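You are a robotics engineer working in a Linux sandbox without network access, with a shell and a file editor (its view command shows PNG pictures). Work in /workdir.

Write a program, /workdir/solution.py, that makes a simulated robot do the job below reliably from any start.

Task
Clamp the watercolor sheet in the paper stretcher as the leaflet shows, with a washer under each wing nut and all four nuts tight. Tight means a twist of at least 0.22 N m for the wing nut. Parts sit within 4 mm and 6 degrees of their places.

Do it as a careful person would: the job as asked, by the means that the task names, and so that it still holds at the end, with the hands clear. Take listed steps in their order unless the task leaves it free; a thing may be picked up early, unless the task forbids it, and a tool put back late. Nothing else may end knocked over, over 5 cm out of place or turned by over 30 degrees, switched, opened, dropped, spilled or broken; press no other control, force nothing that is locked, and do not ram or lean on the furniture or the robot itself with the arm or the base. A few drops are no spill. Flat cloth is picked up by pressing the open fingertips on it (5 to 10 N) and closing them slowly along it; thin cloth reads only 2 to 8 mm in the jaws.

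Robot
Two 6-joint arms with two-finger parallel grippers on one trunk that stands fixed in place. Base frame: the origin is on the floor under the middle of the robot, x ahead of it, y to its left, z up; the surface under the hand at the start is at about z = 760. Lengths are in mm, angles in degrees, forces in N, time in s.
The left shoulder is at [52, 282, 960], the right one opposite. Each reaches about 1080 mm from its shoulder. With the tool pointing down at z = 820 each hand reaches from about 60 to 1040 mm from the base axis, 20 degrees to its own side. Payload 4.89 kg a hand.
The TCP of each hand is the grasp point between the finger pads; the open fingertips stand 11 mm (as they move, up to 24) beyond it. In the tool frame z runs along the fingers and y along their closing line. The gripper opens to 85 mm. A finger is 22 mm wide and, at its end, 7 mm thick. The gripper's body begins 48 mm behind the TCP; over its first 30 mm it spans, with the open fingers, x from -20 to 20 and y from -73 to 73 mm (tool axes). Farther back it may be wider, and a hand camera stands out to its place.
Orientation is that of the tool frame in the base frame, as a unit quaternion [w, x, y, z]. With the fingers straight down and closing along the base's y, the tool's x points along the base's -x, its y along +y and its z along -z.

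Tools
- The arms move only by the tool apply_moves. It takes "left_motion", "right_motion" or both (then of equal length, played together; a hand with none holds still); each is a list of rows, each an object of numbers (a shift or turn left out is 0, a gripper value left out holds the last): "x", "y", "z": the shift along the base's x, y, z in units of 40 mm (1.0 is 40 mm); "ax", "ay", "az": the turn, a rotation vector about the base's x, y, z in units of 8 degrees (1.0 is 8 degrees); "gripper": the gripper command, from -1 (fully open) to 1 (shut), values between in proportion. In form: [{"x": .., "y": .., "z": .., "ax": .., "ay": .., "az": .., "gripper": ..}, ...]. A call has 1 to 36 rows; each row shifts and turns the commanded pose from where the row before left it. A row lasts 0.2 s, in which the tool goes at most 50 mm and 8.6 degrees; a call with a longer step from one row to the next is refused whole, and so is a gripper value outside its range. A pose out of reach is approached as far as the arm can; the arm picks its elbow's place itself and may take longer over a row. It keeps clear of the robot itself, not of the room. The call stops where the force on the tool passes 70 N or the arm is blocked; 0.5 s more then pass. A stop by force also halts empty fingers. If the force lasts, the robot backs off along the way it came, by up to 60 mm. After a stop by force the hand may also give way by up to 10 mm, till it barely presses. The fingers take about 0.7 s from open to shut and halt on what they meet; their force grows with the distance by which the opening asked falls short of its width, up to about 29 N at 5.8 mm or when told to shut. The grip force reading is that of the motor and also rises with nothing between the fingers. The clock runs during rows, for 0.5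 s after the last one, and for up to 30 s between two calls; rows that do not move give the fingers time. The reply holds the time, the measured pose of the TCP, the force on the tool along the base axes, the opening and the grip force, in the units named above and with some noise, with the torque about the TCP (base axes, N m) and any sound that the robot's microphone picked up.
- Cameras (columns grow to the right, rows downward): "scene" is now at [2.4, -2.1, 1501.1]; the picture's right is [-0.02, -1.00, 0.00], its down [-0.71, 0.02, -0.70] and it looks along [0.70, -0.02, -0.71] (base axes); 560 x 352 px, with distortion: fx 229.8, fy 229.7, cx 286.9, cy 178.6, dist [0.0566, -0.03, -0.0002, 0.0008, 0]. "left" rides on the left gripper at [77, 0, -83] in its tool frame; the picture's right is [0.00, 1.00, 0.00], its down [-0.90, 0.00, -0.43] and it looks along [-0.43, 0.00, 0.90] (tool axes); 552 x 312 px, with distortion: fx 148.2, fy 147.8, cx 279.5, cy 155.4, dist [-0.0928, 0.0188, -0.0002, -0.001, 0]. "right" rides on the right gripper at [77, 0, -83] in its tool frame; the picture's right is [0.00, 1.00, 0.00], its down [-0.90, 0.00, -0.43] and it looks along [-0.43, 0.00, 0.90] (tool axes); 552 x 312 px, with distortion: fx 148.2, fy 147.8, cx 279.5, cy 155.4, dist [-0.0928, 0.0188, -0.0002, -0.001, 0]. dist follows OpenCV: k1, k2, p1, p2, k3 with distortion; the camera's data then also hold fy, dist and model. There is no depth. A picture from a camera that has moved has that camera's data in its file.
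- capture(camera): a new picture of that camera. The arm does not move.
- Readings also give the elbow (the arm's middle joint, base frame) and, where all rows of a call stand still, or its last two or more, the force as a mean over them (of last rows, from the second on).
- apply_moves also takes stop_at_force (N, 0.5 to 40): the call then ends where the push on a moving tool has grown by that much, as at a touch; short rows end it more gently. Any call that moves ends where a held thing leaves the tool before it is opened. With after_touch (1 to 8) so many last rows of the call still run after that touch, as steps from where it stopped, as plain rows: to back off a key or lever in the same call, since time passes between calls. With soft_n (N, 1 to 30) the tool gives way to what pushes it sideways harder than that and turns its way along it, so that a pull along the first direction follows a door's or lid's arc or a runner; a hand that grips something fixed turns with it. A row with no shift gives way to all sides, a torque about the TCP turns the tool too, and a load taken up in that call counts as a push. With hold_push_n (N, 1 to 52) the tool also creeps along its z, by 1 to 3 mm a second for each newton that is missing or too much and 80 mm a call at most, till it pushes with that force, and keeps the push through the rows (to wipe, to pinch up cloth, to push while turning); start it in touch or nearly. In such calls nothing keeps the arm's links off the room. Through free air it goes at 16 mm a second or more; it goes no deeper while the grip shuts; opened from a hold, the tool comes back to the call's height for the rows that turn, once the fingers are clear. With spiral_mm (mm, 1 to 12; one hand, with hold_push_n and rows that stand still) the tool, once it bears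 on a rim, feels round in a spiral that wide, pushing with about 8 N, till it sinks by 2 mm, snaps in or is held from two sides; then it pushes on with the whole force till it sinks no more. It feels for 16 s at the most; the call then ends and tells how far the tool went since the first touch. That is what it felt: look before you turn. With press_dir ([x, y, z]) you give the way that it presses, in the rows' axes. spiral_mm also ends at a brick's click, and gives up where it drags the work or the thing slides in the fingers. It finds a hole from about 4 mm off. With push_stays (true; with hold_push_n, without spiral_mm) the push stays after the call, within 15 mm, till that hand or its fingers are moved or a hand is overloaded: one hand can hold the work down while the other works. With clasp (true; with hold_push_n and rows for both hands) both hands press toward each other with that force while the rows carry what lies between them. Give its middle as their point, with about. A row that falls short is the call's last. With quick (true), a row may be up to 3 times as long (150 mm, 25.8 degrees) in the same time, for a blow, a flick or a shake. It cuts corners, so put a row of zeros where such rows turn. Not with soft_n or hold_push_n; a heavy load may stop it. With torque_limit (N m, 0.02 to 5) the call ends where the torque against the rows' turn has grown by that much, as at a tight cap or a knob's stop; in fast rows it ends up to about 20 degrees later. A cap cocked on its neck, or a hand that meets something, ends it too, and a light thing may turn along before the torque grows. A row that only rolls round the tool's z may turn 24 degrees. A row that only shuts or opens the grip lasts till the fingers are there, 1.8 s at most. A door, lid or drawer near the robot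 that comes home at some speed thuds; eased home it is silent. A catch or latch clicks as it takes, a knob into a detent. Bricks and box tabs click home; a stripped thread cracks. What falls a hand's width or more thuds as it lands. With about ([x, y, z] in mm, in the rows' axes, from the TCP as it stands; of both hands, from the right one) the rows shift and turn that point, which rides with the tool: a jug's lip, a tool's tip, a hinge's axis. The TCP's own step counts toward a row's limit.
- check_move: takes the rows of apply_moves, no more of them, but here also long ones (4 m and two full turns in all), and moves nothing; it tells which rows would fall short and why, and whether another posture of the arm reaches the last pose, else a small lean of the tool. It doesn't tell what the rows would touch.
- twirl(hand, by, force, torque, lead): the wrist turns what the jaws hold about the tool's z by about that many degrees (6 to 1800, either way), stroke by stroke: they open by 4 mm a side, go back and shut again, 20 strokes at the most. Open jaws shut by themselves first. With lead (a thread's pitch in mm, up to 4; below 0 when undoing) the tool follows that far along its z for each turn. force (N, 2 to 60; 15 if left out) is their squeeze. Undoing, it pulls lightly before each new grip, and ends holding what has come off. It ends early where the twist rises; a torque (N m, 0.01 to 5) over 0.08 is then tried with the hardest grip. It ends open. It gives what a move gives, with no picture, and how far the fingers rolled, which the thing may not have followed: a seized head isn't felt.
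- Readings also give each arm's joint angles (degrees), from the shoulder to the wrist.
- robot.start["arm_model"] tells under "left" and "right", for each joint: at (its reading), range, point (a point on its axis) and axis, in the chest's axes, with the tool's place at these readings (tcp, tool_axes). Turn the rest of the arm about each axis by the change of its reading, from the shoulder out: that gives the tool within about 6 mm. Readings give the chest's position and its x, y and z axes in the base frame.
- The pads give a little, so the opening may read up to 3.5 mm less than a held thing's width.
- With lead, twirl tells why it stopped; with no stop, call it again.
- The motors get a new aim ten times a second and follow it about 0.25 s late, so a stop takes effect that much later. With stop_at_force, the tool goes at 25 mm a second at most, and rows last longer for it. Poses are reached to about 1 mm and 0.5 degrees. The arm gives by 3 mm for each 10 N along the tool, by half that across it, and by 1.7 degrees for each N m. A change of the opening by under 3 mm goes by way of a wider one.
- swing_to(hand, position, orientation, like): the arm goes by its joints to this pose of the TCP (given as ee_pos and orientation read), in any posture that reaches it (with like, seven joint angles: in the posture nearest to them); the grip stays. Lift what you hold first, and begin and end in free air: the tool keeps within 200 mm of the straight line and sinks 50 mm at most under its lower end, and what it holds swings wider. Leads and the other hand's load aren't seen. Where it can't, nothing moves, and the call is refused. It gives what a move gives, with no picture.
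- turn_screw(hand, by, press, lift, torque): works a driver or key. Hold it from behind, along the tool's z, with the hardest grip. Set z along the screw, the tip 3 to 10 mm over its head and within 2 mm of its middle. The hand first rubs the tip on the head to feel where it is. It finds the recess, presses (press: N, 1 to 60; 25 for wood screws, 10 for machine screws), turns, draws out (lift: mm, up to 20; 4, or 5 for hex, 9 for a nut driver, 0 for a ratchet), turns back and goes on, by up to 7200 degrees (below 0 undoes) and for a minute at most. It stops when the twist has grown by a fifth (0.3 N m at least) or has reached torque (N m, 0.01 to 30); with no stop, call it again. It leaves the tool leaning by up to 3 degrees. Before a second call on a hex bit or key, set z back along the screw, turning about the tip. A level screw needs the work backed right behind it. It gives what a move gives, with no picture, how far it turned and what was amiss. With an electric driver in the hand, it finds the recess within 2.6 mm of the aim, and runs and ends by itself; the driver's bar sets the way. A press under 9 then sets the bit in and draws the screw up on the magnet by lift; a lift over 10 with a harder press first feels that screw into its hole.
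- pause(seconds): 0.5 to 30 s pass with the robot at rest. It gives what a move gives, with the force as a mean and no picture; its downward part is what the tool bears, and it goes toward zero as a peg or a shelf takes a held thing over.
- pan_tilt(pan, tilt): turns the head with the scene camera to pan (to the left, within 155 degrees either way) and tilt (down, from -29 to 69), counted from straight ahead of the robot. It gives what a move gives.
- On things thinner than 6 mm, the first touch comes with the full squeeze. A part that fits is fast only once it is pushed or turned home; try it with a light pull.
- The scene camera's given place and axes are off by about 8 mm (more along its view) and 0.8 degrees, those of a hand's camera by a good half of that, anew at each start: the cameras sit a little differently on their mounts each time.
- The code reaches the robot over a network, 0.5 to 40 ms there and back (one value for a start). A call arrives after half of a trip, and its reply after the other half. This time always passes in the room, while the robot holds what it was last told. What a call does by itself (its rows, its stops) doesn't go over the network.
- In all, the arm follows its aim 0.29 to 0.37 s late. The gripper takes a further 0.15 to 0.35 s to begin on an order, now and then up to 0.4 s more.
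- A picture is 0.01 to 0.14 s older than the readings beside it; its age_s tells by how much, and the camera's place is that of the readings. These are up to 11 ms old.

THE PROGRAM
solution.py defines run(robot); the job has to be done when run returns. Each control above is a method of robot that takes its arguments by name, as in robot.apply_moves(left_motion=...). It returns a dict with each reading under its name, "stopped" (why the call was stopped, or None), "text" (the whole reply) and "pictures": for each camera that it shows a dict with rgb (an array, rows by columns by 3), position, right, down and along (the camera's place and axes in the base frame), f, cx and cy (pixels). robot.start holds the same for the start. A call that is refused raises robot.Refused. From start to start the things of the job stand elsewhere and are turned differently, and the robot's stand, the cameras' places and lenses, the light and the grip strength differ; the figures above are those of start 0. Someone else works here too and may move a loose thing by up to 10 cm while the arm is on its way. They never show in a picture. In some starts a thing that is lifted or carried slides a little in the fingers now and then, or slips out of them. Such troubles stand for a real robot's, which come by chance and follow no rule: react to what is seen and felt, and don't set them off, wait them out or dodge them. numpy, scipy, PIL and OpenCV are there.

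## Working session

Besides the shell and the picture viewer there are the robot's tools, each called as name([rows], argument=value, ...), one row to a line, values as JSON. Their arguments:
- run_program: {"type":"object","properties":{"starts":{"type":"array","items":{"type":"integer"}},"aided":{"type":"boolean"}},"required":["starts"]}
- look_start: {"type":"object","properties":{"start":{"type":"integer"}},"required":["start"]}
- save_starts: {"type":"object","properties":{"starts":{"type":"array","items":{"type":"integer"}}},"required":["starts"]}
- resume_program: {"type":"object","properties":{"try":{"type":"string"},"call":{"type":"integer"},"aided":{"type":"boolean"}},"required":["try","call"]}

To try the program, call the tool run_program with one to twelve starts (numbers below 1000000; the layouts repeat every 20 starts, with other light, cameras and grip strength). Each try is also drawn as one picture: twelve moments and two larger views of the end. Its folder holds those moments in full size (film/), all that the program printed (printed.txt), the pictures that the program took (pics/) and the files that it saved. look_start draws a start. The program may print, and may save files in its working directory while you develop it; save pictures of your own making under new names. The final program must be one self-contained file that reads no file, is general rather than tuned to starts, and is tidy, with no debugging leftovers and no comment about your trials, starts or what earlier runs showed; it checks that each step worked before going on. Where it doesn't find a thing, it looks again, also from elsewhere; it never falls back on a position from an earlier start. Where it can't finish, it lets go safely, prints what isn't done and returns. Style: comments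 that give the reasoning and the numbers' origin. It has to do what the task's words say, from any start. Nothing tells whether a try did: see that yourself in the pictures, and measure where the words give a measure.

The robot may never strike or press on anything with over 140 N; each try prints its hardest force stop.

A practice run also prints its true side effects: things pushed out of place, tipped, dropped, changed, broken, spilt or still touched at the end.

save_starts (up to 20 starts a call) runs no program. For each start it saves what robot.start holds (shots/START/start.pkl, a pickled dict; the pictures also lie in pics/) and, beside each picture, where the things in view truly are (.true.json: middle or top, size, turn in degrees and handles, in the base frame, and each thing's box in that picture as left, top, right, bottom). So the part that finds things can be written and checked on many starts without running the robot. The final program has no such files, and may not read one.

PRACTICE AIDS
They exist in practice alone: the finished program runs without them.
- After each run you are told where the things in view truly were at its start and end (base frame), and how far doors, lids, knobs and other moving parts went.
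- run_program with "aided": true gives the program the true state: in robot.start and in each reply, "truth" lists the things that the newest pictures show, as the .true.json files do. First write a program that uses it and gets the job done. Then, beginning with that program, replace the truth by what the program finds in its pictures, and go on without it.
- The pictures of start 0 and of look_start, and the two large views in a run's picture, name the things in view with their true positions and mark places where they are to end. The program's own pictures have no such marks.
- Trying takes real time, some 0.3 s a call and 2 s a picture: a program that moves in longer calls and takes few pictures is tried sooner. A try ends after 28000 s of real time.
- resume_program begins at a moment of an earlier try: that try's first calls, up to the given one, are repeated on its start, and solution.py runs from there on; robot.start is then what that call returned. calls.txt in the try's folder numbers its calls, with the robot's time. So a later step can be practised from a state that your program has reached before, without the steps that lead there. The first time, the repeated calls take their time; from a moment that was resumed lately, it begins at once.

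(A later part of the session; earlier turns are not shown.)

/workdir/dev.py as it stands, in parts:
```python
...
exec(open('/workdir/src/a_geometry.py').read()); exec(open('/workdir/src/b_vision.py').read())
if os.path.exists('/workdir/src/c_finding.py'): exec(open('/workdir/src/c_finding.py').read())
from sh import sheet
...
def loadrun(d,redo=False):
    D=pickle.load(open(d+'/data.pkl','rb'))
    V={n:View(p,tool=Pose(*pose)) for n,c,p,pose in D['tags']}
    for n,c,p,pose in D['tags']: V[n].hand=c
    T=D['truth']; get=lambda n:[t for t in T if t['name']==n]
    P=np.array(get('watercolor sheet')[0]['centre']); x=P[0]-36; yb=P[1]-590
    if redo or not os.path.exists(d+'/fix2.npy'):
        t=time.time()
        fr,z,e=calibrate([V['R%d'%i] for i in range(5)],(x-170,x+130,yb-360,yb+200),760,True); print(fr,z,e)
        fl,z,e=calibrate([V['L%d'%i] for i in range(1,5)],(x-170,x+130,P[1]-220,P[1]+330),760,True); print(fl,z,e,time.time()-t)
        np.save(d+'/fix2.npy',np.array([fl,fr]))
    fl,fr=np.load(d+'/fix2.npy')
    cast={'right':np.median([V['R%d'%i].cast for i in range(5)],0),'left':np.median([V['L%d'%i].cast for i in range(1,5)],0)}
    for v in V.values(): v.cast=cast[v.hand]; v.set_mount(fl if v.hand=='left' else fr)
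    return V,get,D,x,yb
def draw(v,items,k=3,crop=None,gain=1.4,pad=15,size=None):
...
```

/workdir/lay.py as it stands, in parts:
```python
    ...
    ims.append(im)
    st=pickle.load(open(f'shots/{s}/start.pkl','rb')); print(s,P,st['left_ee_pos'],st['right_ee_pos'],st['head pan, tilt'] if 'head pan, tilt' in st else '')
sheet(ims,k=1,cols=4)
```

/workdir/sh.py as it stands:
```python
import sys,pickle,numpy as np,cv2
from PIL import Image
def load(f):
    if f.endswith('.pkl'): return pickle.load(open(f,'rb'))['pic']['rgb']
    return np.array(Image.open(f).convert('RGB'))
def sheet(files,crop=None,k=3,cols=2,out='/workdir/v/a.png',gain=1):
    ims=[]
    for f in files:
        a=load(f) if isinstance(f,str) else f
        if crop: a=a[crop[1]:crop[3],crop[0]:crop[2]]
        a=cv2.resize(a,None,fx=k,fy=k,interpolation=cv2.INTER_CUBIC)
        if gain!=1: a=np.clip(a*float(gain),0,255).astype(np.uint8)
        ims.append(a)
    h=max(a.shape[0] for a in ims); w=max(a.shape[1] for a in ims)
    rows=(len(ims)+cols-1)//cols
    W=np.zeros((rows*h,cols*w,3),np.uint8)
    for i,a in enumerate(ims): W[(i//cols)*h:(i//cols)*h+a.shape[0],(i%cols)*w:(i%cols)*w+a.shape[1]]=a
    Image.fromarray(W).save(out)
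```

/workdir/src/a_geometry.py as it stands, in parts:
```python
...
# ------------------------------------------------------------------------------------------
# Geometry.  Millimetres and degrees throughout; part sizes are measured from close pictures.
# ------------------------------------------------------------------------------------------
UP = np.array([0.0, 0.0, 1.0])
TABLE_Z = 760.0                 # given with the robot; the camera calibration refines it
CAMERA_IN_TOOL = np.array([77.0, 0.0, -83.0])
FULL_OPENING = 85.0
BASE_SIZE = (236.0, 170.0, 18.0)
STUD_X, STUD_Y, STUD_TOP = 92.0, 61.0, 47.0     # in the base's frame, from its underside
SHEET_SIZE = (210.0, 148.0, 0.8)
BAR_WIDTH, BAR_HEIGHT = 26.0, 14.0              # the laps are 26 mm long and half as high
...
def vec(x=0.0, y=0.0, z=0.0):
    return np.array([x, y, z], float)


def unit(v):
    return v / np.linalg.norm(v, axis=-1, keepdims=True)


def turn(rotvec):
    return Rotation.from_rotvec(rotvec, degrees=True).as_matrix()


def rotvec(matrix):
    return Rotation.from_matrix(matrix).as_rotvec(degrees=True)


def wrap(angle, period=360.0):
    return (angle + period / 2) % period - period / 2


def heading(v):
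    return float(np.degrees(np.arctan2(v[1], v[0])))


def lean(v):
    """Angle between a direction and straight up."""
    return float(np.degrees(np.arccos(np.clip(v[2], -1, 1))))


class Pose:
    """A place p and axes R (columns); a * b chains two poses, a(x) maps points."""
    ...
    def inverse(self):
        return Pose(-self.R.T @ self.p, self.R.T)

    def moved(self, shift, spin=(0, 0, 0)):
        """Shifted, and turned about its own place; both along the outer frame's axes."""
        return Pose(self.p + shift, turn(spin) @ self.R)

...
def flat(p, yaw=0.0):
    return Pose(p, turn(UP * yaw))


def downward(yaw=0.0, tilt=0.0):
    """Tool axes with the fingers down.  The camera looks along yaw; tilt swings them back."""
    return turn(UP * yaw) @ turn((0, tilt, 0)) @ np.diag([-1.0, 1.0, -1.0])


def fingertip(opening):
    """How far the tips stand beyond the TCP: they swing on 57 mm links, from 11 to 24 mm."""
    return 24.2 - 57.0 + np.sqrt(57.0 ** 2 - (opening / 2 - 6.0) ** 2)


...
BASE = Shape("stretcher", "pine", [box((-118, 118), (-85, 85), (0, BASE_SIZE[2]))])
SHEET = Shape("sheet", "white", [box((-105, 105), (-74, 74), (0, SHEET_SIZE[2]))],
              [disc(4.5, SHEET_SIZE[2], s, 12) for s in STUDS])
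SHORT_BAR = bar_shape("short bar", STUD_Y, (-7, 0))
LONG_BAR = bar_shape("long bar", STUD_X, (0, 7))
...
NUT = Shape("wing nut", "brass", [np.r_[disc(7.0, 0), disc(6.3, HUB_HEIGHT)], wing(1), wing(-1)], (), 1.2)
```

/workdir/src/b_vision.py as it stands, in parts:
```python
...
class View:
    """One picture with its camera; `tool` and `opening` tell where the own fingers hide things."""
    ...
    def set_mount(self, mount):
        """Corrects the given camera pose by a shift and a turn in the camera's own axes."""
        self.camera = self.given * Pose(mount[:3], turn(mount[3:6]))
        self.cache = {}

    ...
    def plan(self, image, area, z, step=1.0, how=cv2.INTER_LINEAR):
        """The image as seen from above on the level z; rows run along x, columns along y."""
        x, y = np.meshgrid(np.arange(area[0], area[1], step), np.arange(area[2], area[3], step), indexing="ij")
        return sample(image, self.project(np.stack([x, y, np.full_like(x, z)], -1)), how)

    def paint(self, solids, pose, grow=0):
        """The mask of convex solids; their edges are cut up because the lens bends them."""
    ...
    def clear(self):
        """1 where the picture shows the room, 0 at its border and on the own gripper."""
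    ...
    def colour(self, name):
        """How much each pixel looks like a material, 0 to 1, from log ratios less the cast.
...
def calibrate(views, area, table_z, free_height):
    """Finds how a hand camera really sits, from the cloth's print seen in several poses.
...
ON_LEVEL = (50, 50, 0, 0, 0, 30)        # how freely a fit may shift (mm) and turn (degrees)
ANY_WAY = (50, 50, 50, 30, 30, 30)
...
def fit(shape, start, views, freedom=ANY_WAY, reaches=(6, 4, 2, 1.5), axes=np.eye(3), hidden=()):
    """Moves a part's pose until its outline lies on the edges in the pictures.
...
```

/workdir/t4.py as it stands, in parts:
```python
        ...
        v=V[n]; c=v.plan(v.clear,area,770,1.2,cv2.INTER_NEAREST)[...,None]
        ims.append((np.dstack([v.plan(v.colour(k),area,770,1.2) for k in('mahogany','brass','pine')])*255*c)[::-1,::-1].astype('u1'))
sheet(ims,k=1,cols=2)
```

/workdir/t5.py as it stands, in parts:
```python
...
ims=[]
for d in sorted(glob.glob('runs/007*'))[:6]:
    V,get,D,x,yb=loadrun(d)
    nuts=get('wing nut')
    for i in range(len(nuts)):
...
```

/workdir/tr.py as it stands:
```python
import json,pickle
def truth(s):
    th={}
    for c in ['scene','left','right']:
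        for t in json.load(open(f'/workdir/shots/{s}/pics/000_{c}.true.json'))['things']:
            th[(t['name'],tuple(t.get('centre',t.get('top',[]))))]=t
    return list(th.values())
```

View /workdir/v/a.png

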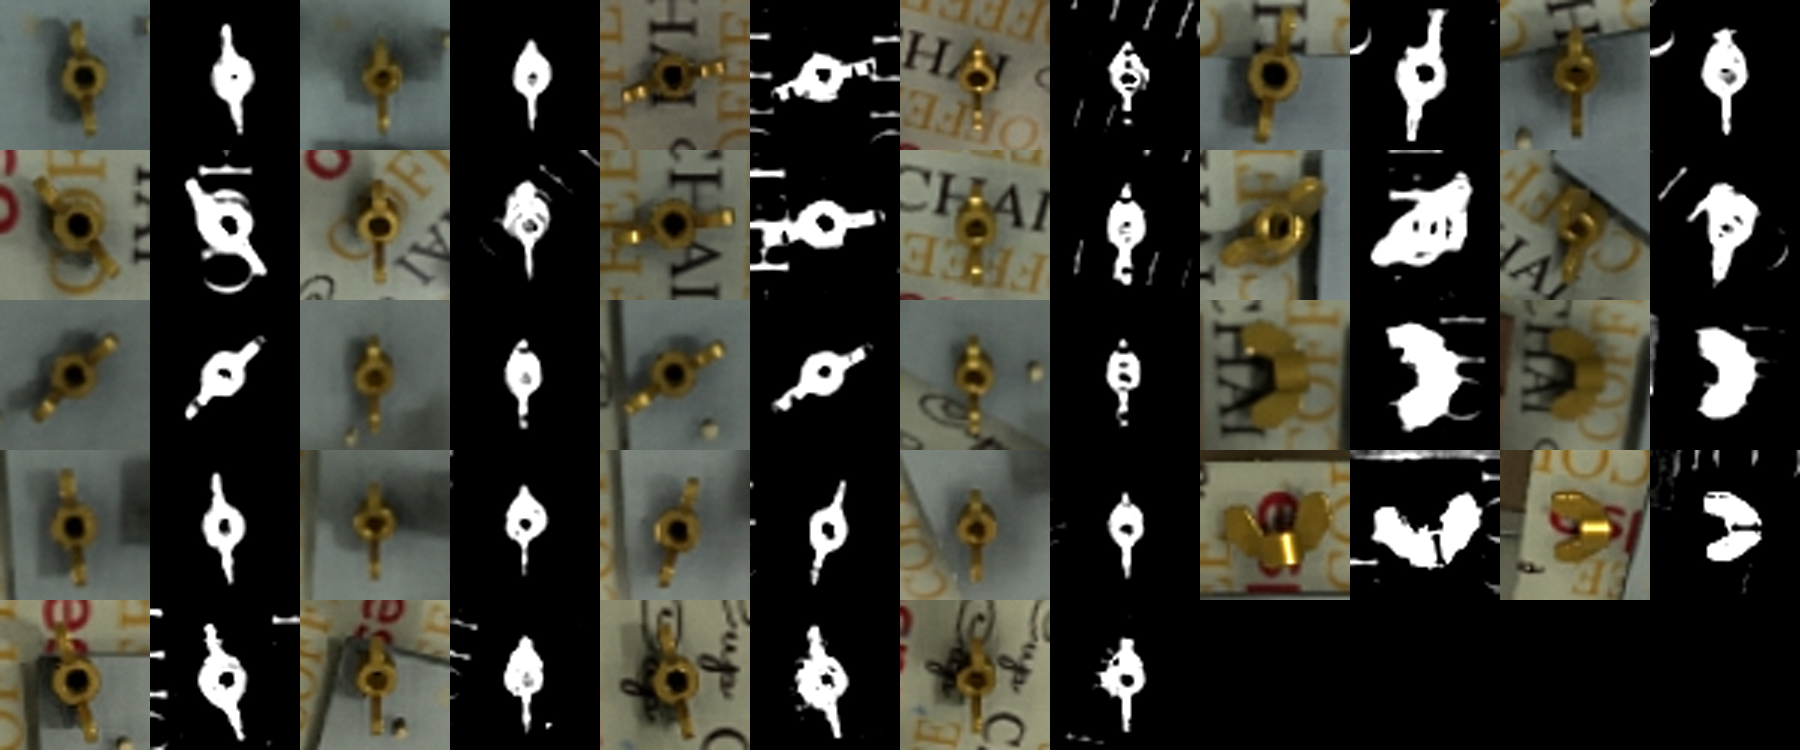

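```bash
cd /workdir; cat > src/c_finding.py <<'E'


# ------------------------------------------------------------------------------------------
# Finding the parts
# ------------------------------------------------------------------------------------------
def around(p, reach):
    """A square area (x from, x to, y from, y to) about a point."""
    return p[0] - reach, p[0] + reach, p[1] - reach, p[1] + reach


def evidence(views, colour, area, z, step):
    """A plan of where a colour is, as the mean of the views that see each spot."""
    seen = sum(v.plan(v.clear.astype(np.float32), area, z, step) for v in views)
    return sum(v.plan(v.colour(colour) * v.clear, area, z, step) for v in views) / np.maximum(seen, 0.5)


def patches(views, colour, area, z, length, width, count):
    """The places where a rectangle has the colour and its surroundings do not, best first."""
    step = float(np.clip(width / 8, 1.0, 3.0))
    like = evidence(views, colour, area, z, step)
    rim = np.clip(width / 2, 6.0, 15.0)
    half = int((np.hypot(length, width) / 2 + rim) / step)
    x, y = np.mgrid[-half:half + 1, -half:half + 1] * step
    yaws = np.arange(0.0, 180.0, 4.0 if length > 1.2 * width else 180.0)
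    scores = []
    for c, s in zip(np.cos(np.radians(yaws)), np.sin(np.radians(yaws))):
        outside = np.maximum(np.abs(x * c + y * s) - length / 2, np.abs(y * c - x * s) - width / 2)
        inner, ring = outside < 0, (outside >= 0) & (outside < rim)
        kernel = inner / inner.sum() - ring / ring.sum()
        scores.append(cv2.filter2D(like, -1, kernel.astype(np.float32), borderType=cv2.BORDER_REPLICATE))
    best, best_yaw = np.max(scores, 0), yaws[np.argmax(scores, 0)]
    found = []
    while len(found) < count and best.max() > 0.15:
        r, c = np.unravel_index(best.argmax(), best.shape)
        pose = flat((area[0] + r * step, area[2] + c * step, z), best_yaw[r, c])
        pose.contrast = float(best[r, c])
        found.append(pose)
        x, y = np.indices(best.shape) * step
        local = pose.inverse()(np.stack([x + area[0], y + area[2], np.full_like(x, z)], -1))
        best[(np.abs(local[..., 0]) < length * 0.75 + 4) & (np.abs(local[..., 1]) < width * 0.8 + 4)] = 0
    return found


def best_of(poses, least):
    """The best fit, or None where even that has less than this quality."""
    return max((p for p in poses if p.quality >= least), key=lambda p: p.quality, default=None)


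def find_slab(shape, views, area, z, freedom=ON_LEVEL, least=0.4):
    """The sheet or the stretcher, its underside at about z."""
    length, width, height = shape.corners.max(0) - shape.corners.min(0)
    starts = patches(views, shape.colour, area, z + height, length, width, 2)
    return best_of([fit(shape, p.moved(-UP * height), views, freedom) for p in starts], least)


def fit_bar(shape, start, views):
    """A bar may lean on an edge; seen from above its roll has several near fits, so all are tried."""
    return best_of([fit(shape, start * Pose(R=turn((roll, 0, 0))), views, reaches=(6, 4, 3, 2, 1.5))
                    for roll in (0, -16, 16, -30, 30)], 0.0)


def find_bars(views, area, table_z):
    """All bars in the area as (shape, pose), best first."""
    found = []
    for shape in (SHORT_BAR, LONG_BAR):
        for start in patches(views, "mahogany", area, table_z + 22, np.ptp(shape.corners[:, 0]), BAR_WIDTH, 5):
            if start.contrast > 0.25:
                pose = fit_bar(shape, start.moved(-UP * 5), views)
                if pose.quality > 0.3 and table_z < pose.p[2] < table_z + 65:
                    found.append((pose.quality + start.contrast, shape, pose))
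    bars = []
    for _, shape, pose in sorted(found, key=lambda f: -f[0]):
        # A short bar also fits on part of a long one, and the other way round, but less well.
        offsets = [other.inverse()(pose.p) for _, other in bars]
        if not any(abs(d[0]) < 80 and abs(d[1]) < 14 for d in offsets):
            bars.append((shape, pose))
    return bars


def brass_spots(views, area, table_z):
    """Where nuts may be, best first: yellow print is thinner and paler than a nut's hub."""
    return [p.p for p in patches(views, "brass", area, table_z + 11, 13.0, 13.0, 8) if p.contrast > 0.2]


def contrast(shape, pose, views):
    """How much more the part's colour shows inside its outline than just outside."""
    values = []
    for view in views:
        inner = view.paint(shape.solids, pose)
        ring = cv2.dilate(inner, np.ones((7, 7), np.uint8)) - inner
        inner, ring = (inner & view.clear) > 0, (ring & view.clear) > 0
        if inner.any() and ring.any():
            values.append(view.colour(shape.colour)[inner].mean() - view.colour(shape.colour)[ring].mean())
    return float(np.mean(values)) if values else 0.0


def find_nut(views, near, table_z, reach=25.0):
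    """The full pose of the nut nearest to a point, whether it stands, leans or lies."""
    area, peaks = around(near, reach), []
    for z in table_z + np.arange(6.0, 44.0, 3.0):      # the views agree only at its true height
        like = np.min([evidence([v], "brass", area, z, 1.0) for v in views], 0)
        like = cv2.GaussianBlur(like, (0, 0), 4.0)
        r, c = np.unravel_index(like.argmax(), like.shape)
        peaks.append((like[r, c], vec(area[0] + r, area[2] + c, z)))
    strength, middle = max(peaks, key=lambda peak: peak[0])
    if strength < 0.25:
        return None
    standing = [flat(middle, yaw) * Pose(-UP * 7) for yaw in range(0, 180, 12)]
    lying = [flat(middle, yaw) * Pose(R=turn((90, 0, 0))) * flat(-UP * 7, roll)
             for yaw in range(0, 360, 20) for roll in (-16, 16)]
    poses = []
    for starts, count in ((standing, 3), (lying, 4)):
        for start in sorted(starts, key=lambda p: -contrast(NUT, p, views))[:count]:
            pose = fit(NUT, start, views, (10, 10, 10, 20, 20, 20), (4, 3, 3, 2, 2, 1.5))
            pose.quality = (pose.quality + contrast(NUT, pose, views)) / 2
            poses.append(pose)
    return best_of(poses, 0.4)
E
cat > t6.py <<'E'
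from dev import *
ims=[]
for d in sorted(glob.glob('runs/007*')):
    V,get,D,x,yb=loadrun(d); print(d)
    R=[V['R%d'%i] for i in range(5)]; area=(x-200,x+170,yb-420,yb+420)
    t0=time.time(); bars=find_bars(R,area,760); t0=time.time()-t0
    T=[t for t in D['truth'] if 'lap bar' in t['name']]
    for s,p in bars:
        t=min(T,key=lambda t:np.linalg.norm(np.array(t['centre'])-p.p)); print('  ',s.name,t['name'],p.p-t['centre'],'tilt %d vs %.1f'%(t['tilt'],lean(p.R[:,2])),'q %.2f'%p.quality,'%.1fs'%t0)
    nuts=get('wing nut')
    sp=patches(R,'brass',area,771,13,13,8); print('  spots',[(int(min(np.linalg.norm((p.p-t['centre'])[:2]) for t in nuts)),round(p.contrast,2)) for p in sp])
    for i,t in enumerate(nuts):
        vs=[V['nutA%d'%i],V['nutB%d'%i]]; t0=time.time()
        p=find_nut(vs,np.array(t['centre'])+[3,3,0],760); t0=time.time()-t0
        if p is None: print('  none'); continue
        print('   nut',p(UP*10)-t['centre'],'dyaw %.1f tilt %d vs %.1f q %.2f %.1fs'%(wrap(p.yaw-t['yaw'],180),t['tilt'],lean(p.R[:,2]),p.quality,t0))
        if t['tilt'] or i==0: ims+=[draw(w,[(NUT,p)],k=4,size=200) for w in vs]
sheet(ims,k=1,cols=6)
E
python3 t6.py
```

```text
runs/007_start22
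   short bar short lap bar [ 0.31  1.52 -1.41] tilt 31 vs 33.3 q 0.83 11.5s
   long bar long lap bar [ 0.5   1.83 -0.58] tilt 0 vs 3.5 q 0.85 11.5s
   long bar long lap bar [ 1.13  2.11 -1.16] tilt 5 vs 5.6 q 0.78 11.5s
   short bar short lap bar [ 0.43  1.56 -0.72] tilt 0 vs 5.1 q 0.61 11.5s
   long bar short lap bar [-131.99  288.41   -7.11] tilt 0 vs 17.4 q 0.70 11.5s
  spots [(4, 0.52), (4, 0.48), (1, 0.48), (7, 0.44), (7, 0.4), (119, 0.29), (114, 0.27), (87, 0.22)]
   nut [ 0.81  1.56 -0.87] dyaw -0.1 tilt 0 vs 3.2 q 0.73 0.8s
   nut [ 1.07  2.15 -2.21] dyaw -0.5 tilt 0 vs 2.0 q 0.71 1.2s
   nut [ 1.43  1.77 -3.27] dyaw 0.1 tilt 0 vs 5.1 q 0.71 0.9s
   nut [ 1.17  2.34 -0.69] dyaw -0.4 tilt 0 vs 6.4 q 0.59 0.9s
runs/007_start29
   long bar long lap bar [ 0.18 -1.36 -0.98] tilt 0 vs 1.0 q 0.88 10.0s
   long bar long lap bar [ 0.64 -1.52 -1.09] tilt 0 vs 2.8 q 0.83 10.0s
   short bar short lap bar [-0.36 -1.73 -0.95] tilt 9 vs 7.3 q 0.78 10.0s
   long bar short lap bar [-39.27 234.47  12.25] tilt 9 vs 69.0 q 0.63 10.0s
  spots [(2, 0.57), (7, 0.49), (6, 0.49), (0, 0.48), (12, 0.36), (8, 0.32), (50, 0.31), (155, 0.29)]
   nut [-0.27 -0.9   0.81] dyaw -0.4 tilt 0 vs 2.2 q 0.62 0.8s
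   nut [ 0.51 -1.28 -2.87] dyaw 0.6 tilt 0 vs 4.8 q 0.65 0.8s
   nut [-0.12 -1.3   0.51] dyaw 0.2 tilt 0 vs 4.2 q 0.63 1.0s
   nut [ 0.1  -1.69 -1.82] dyaw -0.0 tilt 0 vs 2.6 q 0.65 1.0s
runs/007_start33
   long bar long lap bar [-0.83 -0.86 -0.09] tilt 0 vs 0.0 q 0.87 9.2s
   short bar short lap bar [-0.7  -1.3   0.22] tilt 0 vs 1.5 q 0.82 9.2s
   short bar short lap bar [-0.92 -1.1   0.08] tilt 0 vs 2.7 q 0.77 9.2s
   long bar long lap bar [-0.38 -0.86 -0.37] tilt 0 vs 2.0 q 0.84 9.2s
  spots [(3, 0.56), (9, 0.52), (3, 0.51), (2, 0.51), (10, 0.47), (8, 0.33), (12, 0.32), (235, 0.22)]
   nut [-0.51 -0.73 -0.08] dyaw -0.4 tilt 0 vs 1.5 q 0.74 0.8s
   nut [-1.25 -1.   -3.48] dyaw 0.1 tilt 0 vs 17.0 q 0.69 1.1s
   nut [-0.69 -0.73  1.81] dyaw -1.3 tilt 0 vs 2.0 q 0.67 0.9s
   nut [-1.96  1.6   4.76] dyaw 0.7 tilt 25 vs 23.5 q 0.57 0.9s
runs/007_start34
   short bar short lap bar [-0.62 -0.72 -0.51] tilt 20 vs 25.3 q 0.87 12.5s
   long bar long lap bar [-0.87 -1.06 -0.23] tilt 0 vs 0.3 q 0.80 12.5s
   long bar long lap bar [-0.71 -0.94 -0.62] tilt 0 vs 3.1 q 0.79 12.5s
   short bar short lap bar [-0.69 -1.57 -0.6 ] tilt 0 vs 1.8 q 0.70 12.5s
  spots [(1, 0.63), (2, 0.61), (2, 0.52), (10, 0.52), (4, 0.5), (34, 0.24), (246, 0.24), (139, 0.23)]
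   nut [ 0.23 -1.43 -1.47] dyaw -1.2 tilt 0 vs 4.9 q 0.68 1.0s
   nut [-0.57 -0.87  1.3 ] dyaw -0.2 tilt 0 vs 1.9 q 0.58 0.9s
   nut [-0.97 -0.47 -0.06] dyaw 1.2 tilt 90 vs 91.8 q 0.74 1.1s
   nut [ 0.18 -1.02 -1.34] dyaw 0.3 tilt 0 vs 4.7 q 0.66 1.3s
runs/007_start35
   long bar long lap bar [ 1.57 -0.45 -0.22] tilt 0 vs 1.3 q 0.87 12.2s
   short bar short lap bar [ 1.34 -0.53 -0.01] tilt 0 vs 3.9 q 0.80 12.2s
   long bar long lap bar [ 1.87 -0.92 -0.26] tilt 0 vs 0.4 q 0.84 12.2s
   short bar short lap bar [ 2.11 -0.55 -1.27] tilt 0 vs 3.6 q 0.72 12.2s
   long bar short lap bar [-72.97 286.54  -5.71] tilt 0 vs 18.1 q 0.64 12.2s
  spots [(0, 0.6), (10, 0.58), (0, 0.49), (5, 0.49), (7, 0.41), (203, 0.22), (10, 0.19), (98, 0.17)]
   nut [ 1.64 -0.35 -0.11] dyaw -0.2 tilt 0 vs 5.5 q 0.63 0.9s
   nut [ 1.25 -0.21  0.92] dyaw 0.0 tilt 0 vs 7.2 q 0.62 1.0s
   nut [ 0.83 -0.12  0.38] dyaw -0.5 tilt 0 vs 2.1 q 0.71 0.8s
   nut [ 1.21 -0.8  -0.09] dyaw 0.3 tilt 0 vs 7.1 q 0.68 1.0s
runs/007_start36
   short bar short lap bar [ 0.55 -0.96 -0.35] tilt 23 vs 27.7 q 0.88 11.5s
   long bar long lap bar [ 0.57 -0.14  0.16] tilt 0 vs 1.5 q 0.85 11.5s
   short bar short lap bar [ 0.81 -0.3  -0.42] tilt 1 vs 1.2 q 0.70 11.5s
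   long bar long lap bar [ 0.46 -0.28  0.53] tilt 0 vs 0.7 q 0.79 11.5s
   long bar short lap bar [-42.45 238.69 -10.35] tilt 23 vs 80.3 q 0.58 11.5s
  spots [(7, 0.56), (10, 0.56), (70, 0.52), (2, 0.52), (6, 0.49), (8, 0.43), (64, 0.36), (277, 0.31)]
   nut [ 1.47 -0.03  0.65] dyaw -0.8 tilt 90 vs 94.7 q 0.71 1.3s
   nut [ 1.28 -0.09 -0.04] dyaw -0.5 tilt 0 vs 3.3 q 0.73 1.1s
   nut [ 1.58 -0.03  0.19] dyaw -0.4 tilt 0 vs 2.1 q 0.75 0.9s
```

```bash
cd /workdir; cat > t7.py <<'E'
from dev import *
import tr
ims=[]
for s in range(20):
    st=pickle.load(open(f'shots/{s}/start.pkl','rb')); P=[t for t in tr.truth(s) if t['name']=='watercolor sheet'][0]['centre']
    v=View(st['pictures']['left']); a=(P[0]-250,P[0]+250,P[1]-120,P[1]+520)
    im=np.clip(v.plan(v.rgb,a,760,2.2)*1.3,0,255).astype('u1')[::-1,::-1].copy(); cv2.putText(im,str(s),(5,15),0,.5,(255,0,255)); ims.append(im)
sheet(ims,k=1,cols=5)
m=st['arm_model']['left']; print(m if not isinstance(m,dict) else {k:m[k] for k in m})
E
python3 t7.py
```

```text
{'at': [3.78, 0.81, 0.0, 93.75, 94.58, 89.98, 3.78], 'range': [[-170.0, 170.0], [-95.0, 112.0], [0.0, 0.0], [2.0, 164.0], [-66.0, 273.0], [-170.0, 170.0], [-175.0, 175.0]], 'point': [[60.0, 420.0, 0.0], [50.9, 282.3, 0.0], [50.9, 282.3, 0.0], [65.6, 412.6, 425.0], [455.5, 386.9, 393.7], [447.1, 260.2, 393.7], [546.9, 253.5, 293.8]], 'axis': [[0.0, 0.0, -1.0], [0.0659, 0.9978, 0.0], [0.0, 0.0, 0.0], [0.0659, 0.9978, 0.0], [-0.0659, -0.9978, 0.0], [0.9978, -0.0659, 0.0002], [-0.0002, 0.0004, 1.0]], 'slides': [False, False, False, False, False, False, False], 'tcp': [546.9, 253.5, 151.7], 'tool_axes': [[-1.0, -0.0001, -0.0002], [-0.0001, 1.0, -0.0004], [0.0002, -0.0004, -1.0]]}
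```

View /workdir/v/a.png

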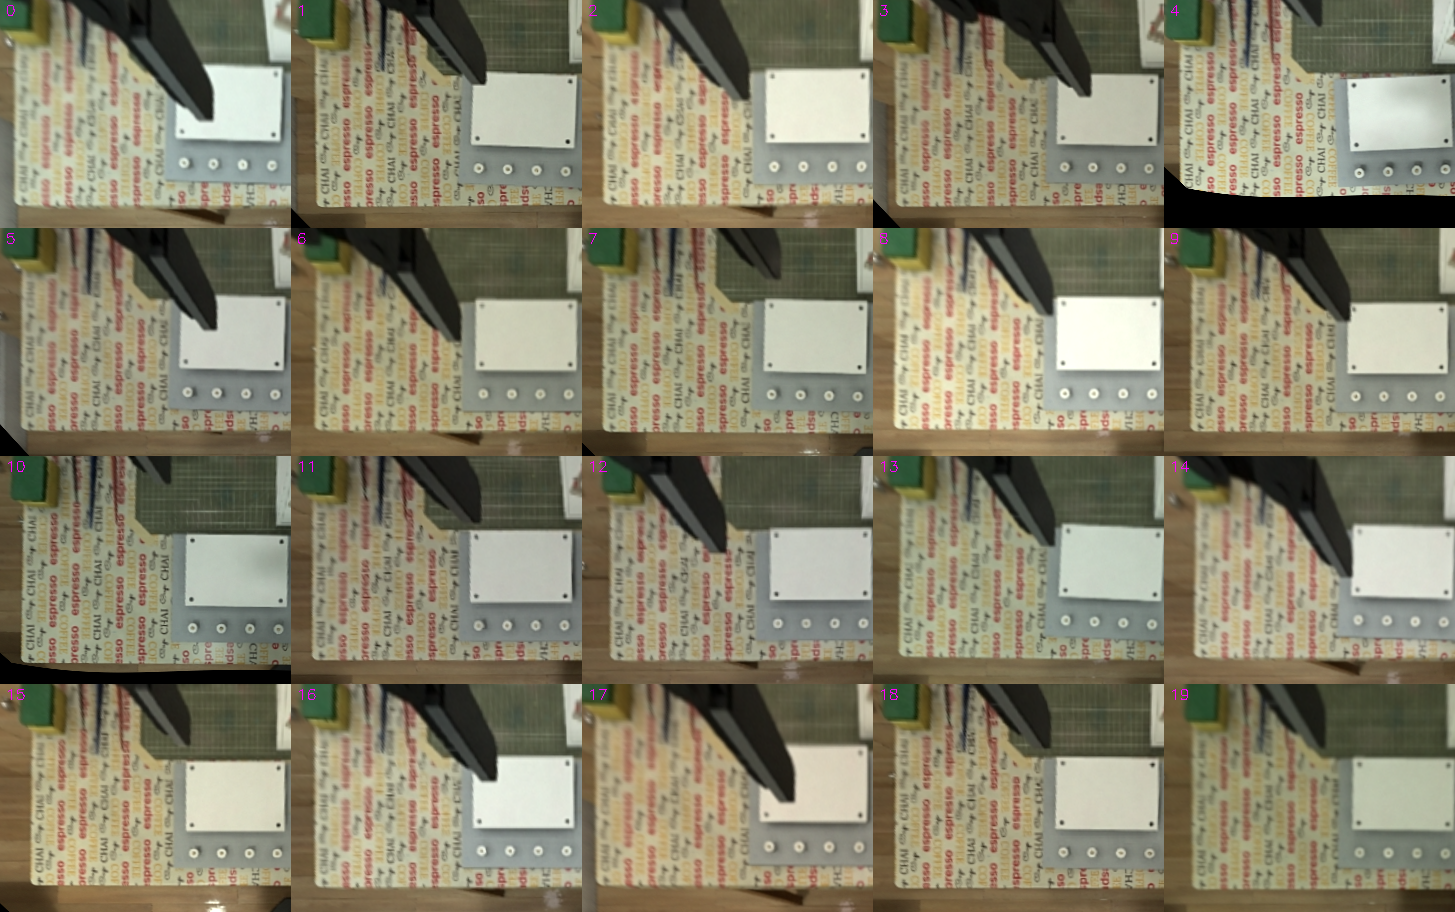

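```bash
cd /workdir; cat > src/d_motion.py <<'E'


# ------------------------------------------------------------------------------------------
# Moving
# ------------------------------------------------------------------------------------------
STEP, SPIN = 45.0, 8.0          # per row, a little under the robot's 50 mm and 8.6 degrees
TRAVEL_Z = TABLE_Z + 108.0      # TCP height at which the tips and a held part clear a fitted nut
MAX_ROWS = 36


class Unfinished(Exception):
    """A step could not be done."""


class Slipped(Exception):
    """A part has left the fingers, or is not where it was; it has to be looked for again."""


def row(shift=(0, 0, 0), spin=(0, 0, 0)):
    """One row of apply_moves, whose units are 40 mm and 8 degrees."""
    values = np.r_[np.divide(shift, 40.0), np.divide(spin, 8.0)]
    return dict(zip(("x", "y", "z", "ax", "ay", "az"), map(float, values)))


def grip_row(opening):
    return {"gripper": float(1 - 2 * np.clip(opening / FULL_OPENING, 0, 1))}


def tool_yaw(pose):
    """The heading from the hand's camera to its fingers."""
    return heading(-pose.R[:, 0])


def rows_between(start, goal, step=STEP, count=1):
    shift, spin = goal.p - start.p, rotvec(goal.R @ start.R.T)
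    count = max(count, int(np.ceil(max(np.linalg.norm(shift) / step, np.linalg.norm(spin) / SPIN))))
    return [row(shift / count, spin / count) for _ in range(count)]


def eye(place, yaw=0.0, tilt=0.0):
    """The tool pose that puts the hand's camera at a place; at tilt 25 it looks straight down."""
    R = downward(yaw, tilt)
    return Pose(place - R @ CAMERA_IN_TOOL, R)


class Rig:
    """The robot and its latest readings."""

    def __init__(self, robot):
        self.robot, self.state = robot, robot.start
        self.left, self.right = Hand(self, "left"), Hand(self, "right")

    def call(self, control, **arguments):
        """Returns why the call was stopped, or None."""
        self.state = getattr(self.robot, control)(**arguments)
        return self.state["stopped"]

    def move_both(self, left, right):
        """Both hands go straight to their goals through free air."""
        count = max(len(rows_between(self.left.pose, left)), len(rows_between(self.right.pose, right)))
        self.call("apply_moves", left_motion=rows_between(self.left.pose, left, count=count),
                  right_motion=rows_between(self.right.pose, right, count=count))


class Hand:
    """One arm.  Every move starts from the measured pose, so errors do not add up."""

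    def __init__(self, rig, name):
        self.rig, self.name = rig, name
        self.mount, self.cast = np.zeros(6), None

    def reading(self, what):
        return np.array(self.rig.state[f"{self.name}_{what}"], float)

    @property
    def pose(self):
        return Pose(self.reading("ee_pos"), Rotation.from_quat(np.roll(self.reading("orientation"), -1)).as_matrix())

    @property
    def opening(self):
        return float(self.reading("grip_width"))

    def look(self):
        picture = self.rig.robot.capture(camera=self.name)["pictures"][self.name]
        return View(picture, self.mount, self.cast, self.pose, self.opening)

    def play(self, rows, **options):
        for first in range(0, len(rows), MAX_ROWS):
            motion = {f"{self.name}_motion": rows[first:first + MAX_ROWS]}
            stopped = self.rig.call("apply_moves", **motion, **options)
            if stopped:
                return stopped
        return None

    def move(self, *goals, step=STEP, opening=None, **options):
        poses = [self.pose, *goals]
        rows = [r for a, b in zip(poses, poses[1:]) for r in rows_between(a, b, step)]
        if opening is not None:
            rows[0].update(grip_row(opening))
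        return self.play(rows, **options)

    def shift(self, by, **options):
        return self.move(self.pose.moved(by), **options)

    def grip(self, opening):
        self.play([grip_row(opening)])

    def travel(self, goal, opening=None):
        """Up, across and down, so that nothing on the table is in the way."""
        here = self.pose
        way = [here.moved(UP * max(0.0, TRAVEL_Z - here.p[2])), goal.moved(UP * max(0.0, TRAVEL_Z - goal.p[2]))]
        if abs(tool_yaw(goal) - tool_yaw(here)) > 150:      # the short way round would pass the wrist's stop
            way.insert(1, Pose((way[0].p + way[1].p) / 2, downward((tool_yaw(goal) + tool_yaw(here)) / 2)))
        if here.p[2] < TRAVEL_Z - 1:
            self.check(self.move(way[0]))
        self.check(self.move(*way[1:], *[goal] * int(goal.p[2] < TRAVEL_Z), opening=opening))

    def check(self, stopped):
        if stopped:
            raise Slipped(f"the {self.name} hand was stopped: {stopped}")

    def settle(self, goal):
        """A long move ends up to 3 mm off; short ones take that down to about half a millimetre."""
        for _ in range(5):
            here = self.pose
            if np.abs(goal.p - here.p).max() < 0.5 and np.abs(rotvec(goal.R @ here.R.T)).max() < 0.25:
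                break
            self.check(self.play(rows_between(here, goal, count=3)))

    def look_from(self, place, yaw=0.0, tilt=0.0):
        self.travel(eye(place, yaw, tilt))
        return self.look()
E
cat > src/e_job.py <<'E'


# ------------------------------------------------------------------------------------------
# The job
# ------------------------------------------------------------------------------------------
def pinch_axes(direction, pitch):
    """Tool axes for the sheet's edge: fingers one above the other, pointing along `direction`."""
    z = direction * np.cos(np.radians(pitch)) - UP * np.sin(np.radians(pitch))
    x = np.cross(direction, UP)
    return np.c_[x, np.cross(z, x), z]


def facing(pose, yaw):
    """The same pose of a part that is alike end for end, with its x within 90 degrees of yaw."""
    return pose if abs(wrap(pose.yaw - yaw)) <= 90 else pose * flat((0, 0, 0), 180)


class Job:
    def __init__(self, robot):
        self.rig = Rig(robot)
        self.left, self.right = self.rig.left, self.rig.right
        self.table_z = TABLE_Z

    def survey(self):
        self.rig.move_both(eye(vec(480, 300, 1130)), eye(vec(480, -250, 1130)))
        sheet = find_slab(SHEET, [self.left.look()], (450, 950, 0, 650), TABLE_Z + 24, (50, 50, 20, 3, 3, 30), 0.3)
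        if sheet is None:
            raise Unfinished("the sheet was not found")
        self.origin = origin = vec(sheet.p[0] - 36, sheet.p[1], TABLE_Z)
        lefts = [((-70, 40, 240), 0, 0), ((-20, 30, 200), 80, 15), ((-20, 190, 200), -80, 0),
                 ((-90, 110, 150), 0, -25), ((-40, 0, 190), 0, 10)]
        rights = [((-70, -480, 250), 0, 10), ((-70, -740, 250), 0, 10), ((-30, -790, 210), 80, 15),
                  ((-30, -660, 210), -80, 0), ((-100, -760, 150), 0, -25)]
        views = {self.left: [], self.right: []}
        for left, right in zip(lefts, rights):
            self.rig.move_both(eye(origin + left[0], *left[1:]), eye(origin + right[0], *right[1:]))
            for hand in views:
                views[hand].append(hand.look())
        for hand, (y0, y1) in ((self.left, (-220, 330)), (self.right, (-950, -390))):
            area = (origin[0] - 170, origin[0] + 130, origin[1] + y0, origin[1] + y1)
            hand.mount, z, error = calibrate(views[hand], area, TABLE_Z, False)
            hand.cast = np.median([v.cast for v in views[hand]], 0)
            for view in views[hand]:
                view.cast = hand.cast
                view.set_mount(hand.mount)
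            print(hand.name, hand.mount, z, error)
        self.sheet = find_slab(SHEET, views[self.left], around(sheet.p, 200), TABLE_Z + 24, ANY_WAY)
        self.base = find_slab(BASE, views[self.right][:1], around(origin - (0, 300, 0), 300), self.table_z)
        area = (origin[0] - 220, origin[0] + 180, origin[1] - 1020, origin[1] - 150)
        self.bars = find_bars(views[self.right], area, self.table_z)
        self.nuts = brass_spots(views[self.right], area, self.table_z)

    def lay_sheet(self):
        hand = self.left
        sheet = facing(self.sheet, -90)
        self.base = facing(self.base, -45)
        watch = eye(self.base.p + (0, 0, 250), 90, 25)
        self.right.travel(watch)
        direction = unit(sheet.R[:, 0] * (1, 1, 0))
        R = pinch_axes(direction, 36)
        edge = sheet((-SHEET_SIZE[0] / 2, 0, SHEET_SIZE[2] / 2))
        grasp = Pose(edge + R[:, 2] * (14 - 24) + UP * 5, R)
        hand.travel(grasp.moved(-40 * R[:, 2] + 20 * UP), 14)
        hand.look()
        hand.settle(grasp.moved(-25 * R[:, 2]))
        hand.check(hand.move(grasp, stop_at_force=5))
        hand.grip(0)
        hand.move(Pose(grasp.p + 30 * UP + 4 * direction, pinch_axes(direction, 30)), step=8)
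        hand.move(Pose(grasp.p + 90 * UP, pinch_axes(direction, 15)), step=20)
        held = Pose((0, 0, fingertip(0) - 14 + SHEET_SIZE[0] / 2), np.array([[0, -1, 0], [0, 0, -1], [1, 0, 0]]))
        held = Pose(held.p, pinch_axes(vec(1), 0).T)
        view = self.right.look()
        self.base = base = facing(find_slab(BASE, [view], around(self.base.p, 250), self.table_z), -45)

        def carrying(height, pitch=14):
            """The sheet with its far holes this high over the base, on the line of their studs."""
            return base * Pose((STUD_X, 0, BASE_SIZE[2] + height), turn((0, pitch, 0))) * Pose((-STUD_X, 0, 0))

        hand.check(hand.move(carrying(45) * held.inverse(), step=25))
        for height in (36, 33):
            view = self.right.look()
            sheet = fit(SHEET, hand.pose * held, [view], (10, 10, 10, 3, 3, 5), (10, 6, 4, 2, 1.5))
            print("sheet", sheet.quality, sheet.seen, (hand.pose * held).inverse()(sheet.p), rotvec(held.R.T @ hand.pose.R.T @ sheet.R))
            held = hand.pose.inverse() * sheet
            hand.settle(carrying(height) * held.inverse())
        self.right.look()
        hand.move(carrying(6) * held.inverse(), step=5, stop_at_force=3)
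        self.right.look()
        direction = base.R[:, 0]
        hand.shift(-1.5 * direction)
        hand.grip(12)
        self.right.look()
        hand.shift(-30 * direction, step=4)
        hand.travel(eye(self.origin + (-60, 0, 200)), 40)
        view = self.right.look()
        sheet = fit(SHEET, base * Pose(UP * BASE_SIZE[2]), [view])
        print("laid", sheet.quality, base.inverse()(sheet.p), rotvec(base.R.T @ sheet.R))


def run(robot):
    job = Job(robot)
    job.survey()
    job.lay_sheet()
E
cat > hooks.py <<'E'


# ---- development hooks
import pickle, time, traceback
np.set_printoptions(precision=2, suppress=True, linewidth=200)
_call, _look, _run = Rig.call, Hand.look, run
_n = [0]; _views = []
def _logcall(self, control, **a):
    r = _call(self, control, **a); _n[0] += 1
    for h in (self.left, self.right):
        if h.name + "_motion" in a or a.get("hand") == h.name or control == "pause":
            o = {k: v for k, v in a.items() if "motion" not in k}
            print("#%d t%.0f %s n%d" % (_n[0], self.state["time_s"], h.name[0], len(a.get(h.name + "_motion", []))), h.pose.p, "yaw %.1f lean %.1f" % (tool_yaw(h.pose), lean(-h.pose.R[:, 2])), "F", h.reading("force"), "T", h.reading("ft_torque"), "w", h.opening, o or "", r or "", self.state.get("sound") or "")
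    return r
def _loglook(self):
    v = _look(self); _n[0] += 1
    print("#%d look %s" % (_n[0], self.name))
    pickle.dump(dict(rgb=v.rgb.astype("u1"), given=(v.given.p, v.given.R), focal=v.focal, middle=v.middle, dist=v.dist, tool=(v.tool.p, v.tool.R), opening=v.opening, mount=self.mount, cast=self.cast, hand=self.name), open("v%04d.pkl" % _n[0], "wb"))
    return v
Rig.call, Hand.look = _logcall, _loglook
def run(robot):
    try: _run(robot)
    except Exception: print(traceback.format_exc())
E
cat > build.sh <<'E'
#!/bin/bash
cd /workdir
if [ "$1" = final ]; then cat src/[a-z]_*.py > solution.py; else cat src/[a-z]_*.py hooks.py $@ > solution.py; fi
python3 -c "import ast;ast.parse(open('/workdir/solution.py').read())" && wc -l solution.py
E
chmod +x build.sh
cat >> dev.py <<'E'
def lv(d,n):
    D=pickle.load(open('%s/v%04d.pkl'%(glob.glob('/workdir/runs/'+d+'*')[0],n),'rb')); p,R=D['given']
    v=View(dict(rgb=D['rgb'],position=p,right=R[:,0],down=R[:,1],along=R[:,2],f=D['focal'][0],fy=D['focal'][1],cx=D['middle'][0],cy=D['middle'][1],dist=D['dist']),D['mount'],D['cast'],Pose(*D['tool']),D['opening']); v.hand=D['hand']; return v
E
python3 - <<'E'
import re
s=open('/workdir/src/c_finding.py').read()
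s=s.replace('''                pose = fit_bar(shape, start.moved(-UP * 5), views)
                if pose.quality > 0.3 and table_z < pose.p[2] < table_z + 65:''','''                pose = fit(shape, start.moved(-UP * 5), views)
                if pose.quality > 0.25 and table_z < pose.p[2] < table_z + 65:''')
open('/workdir/src/c_finding.py','w').write(s)
E
./build.sh
```

```text
804 solution.py
```

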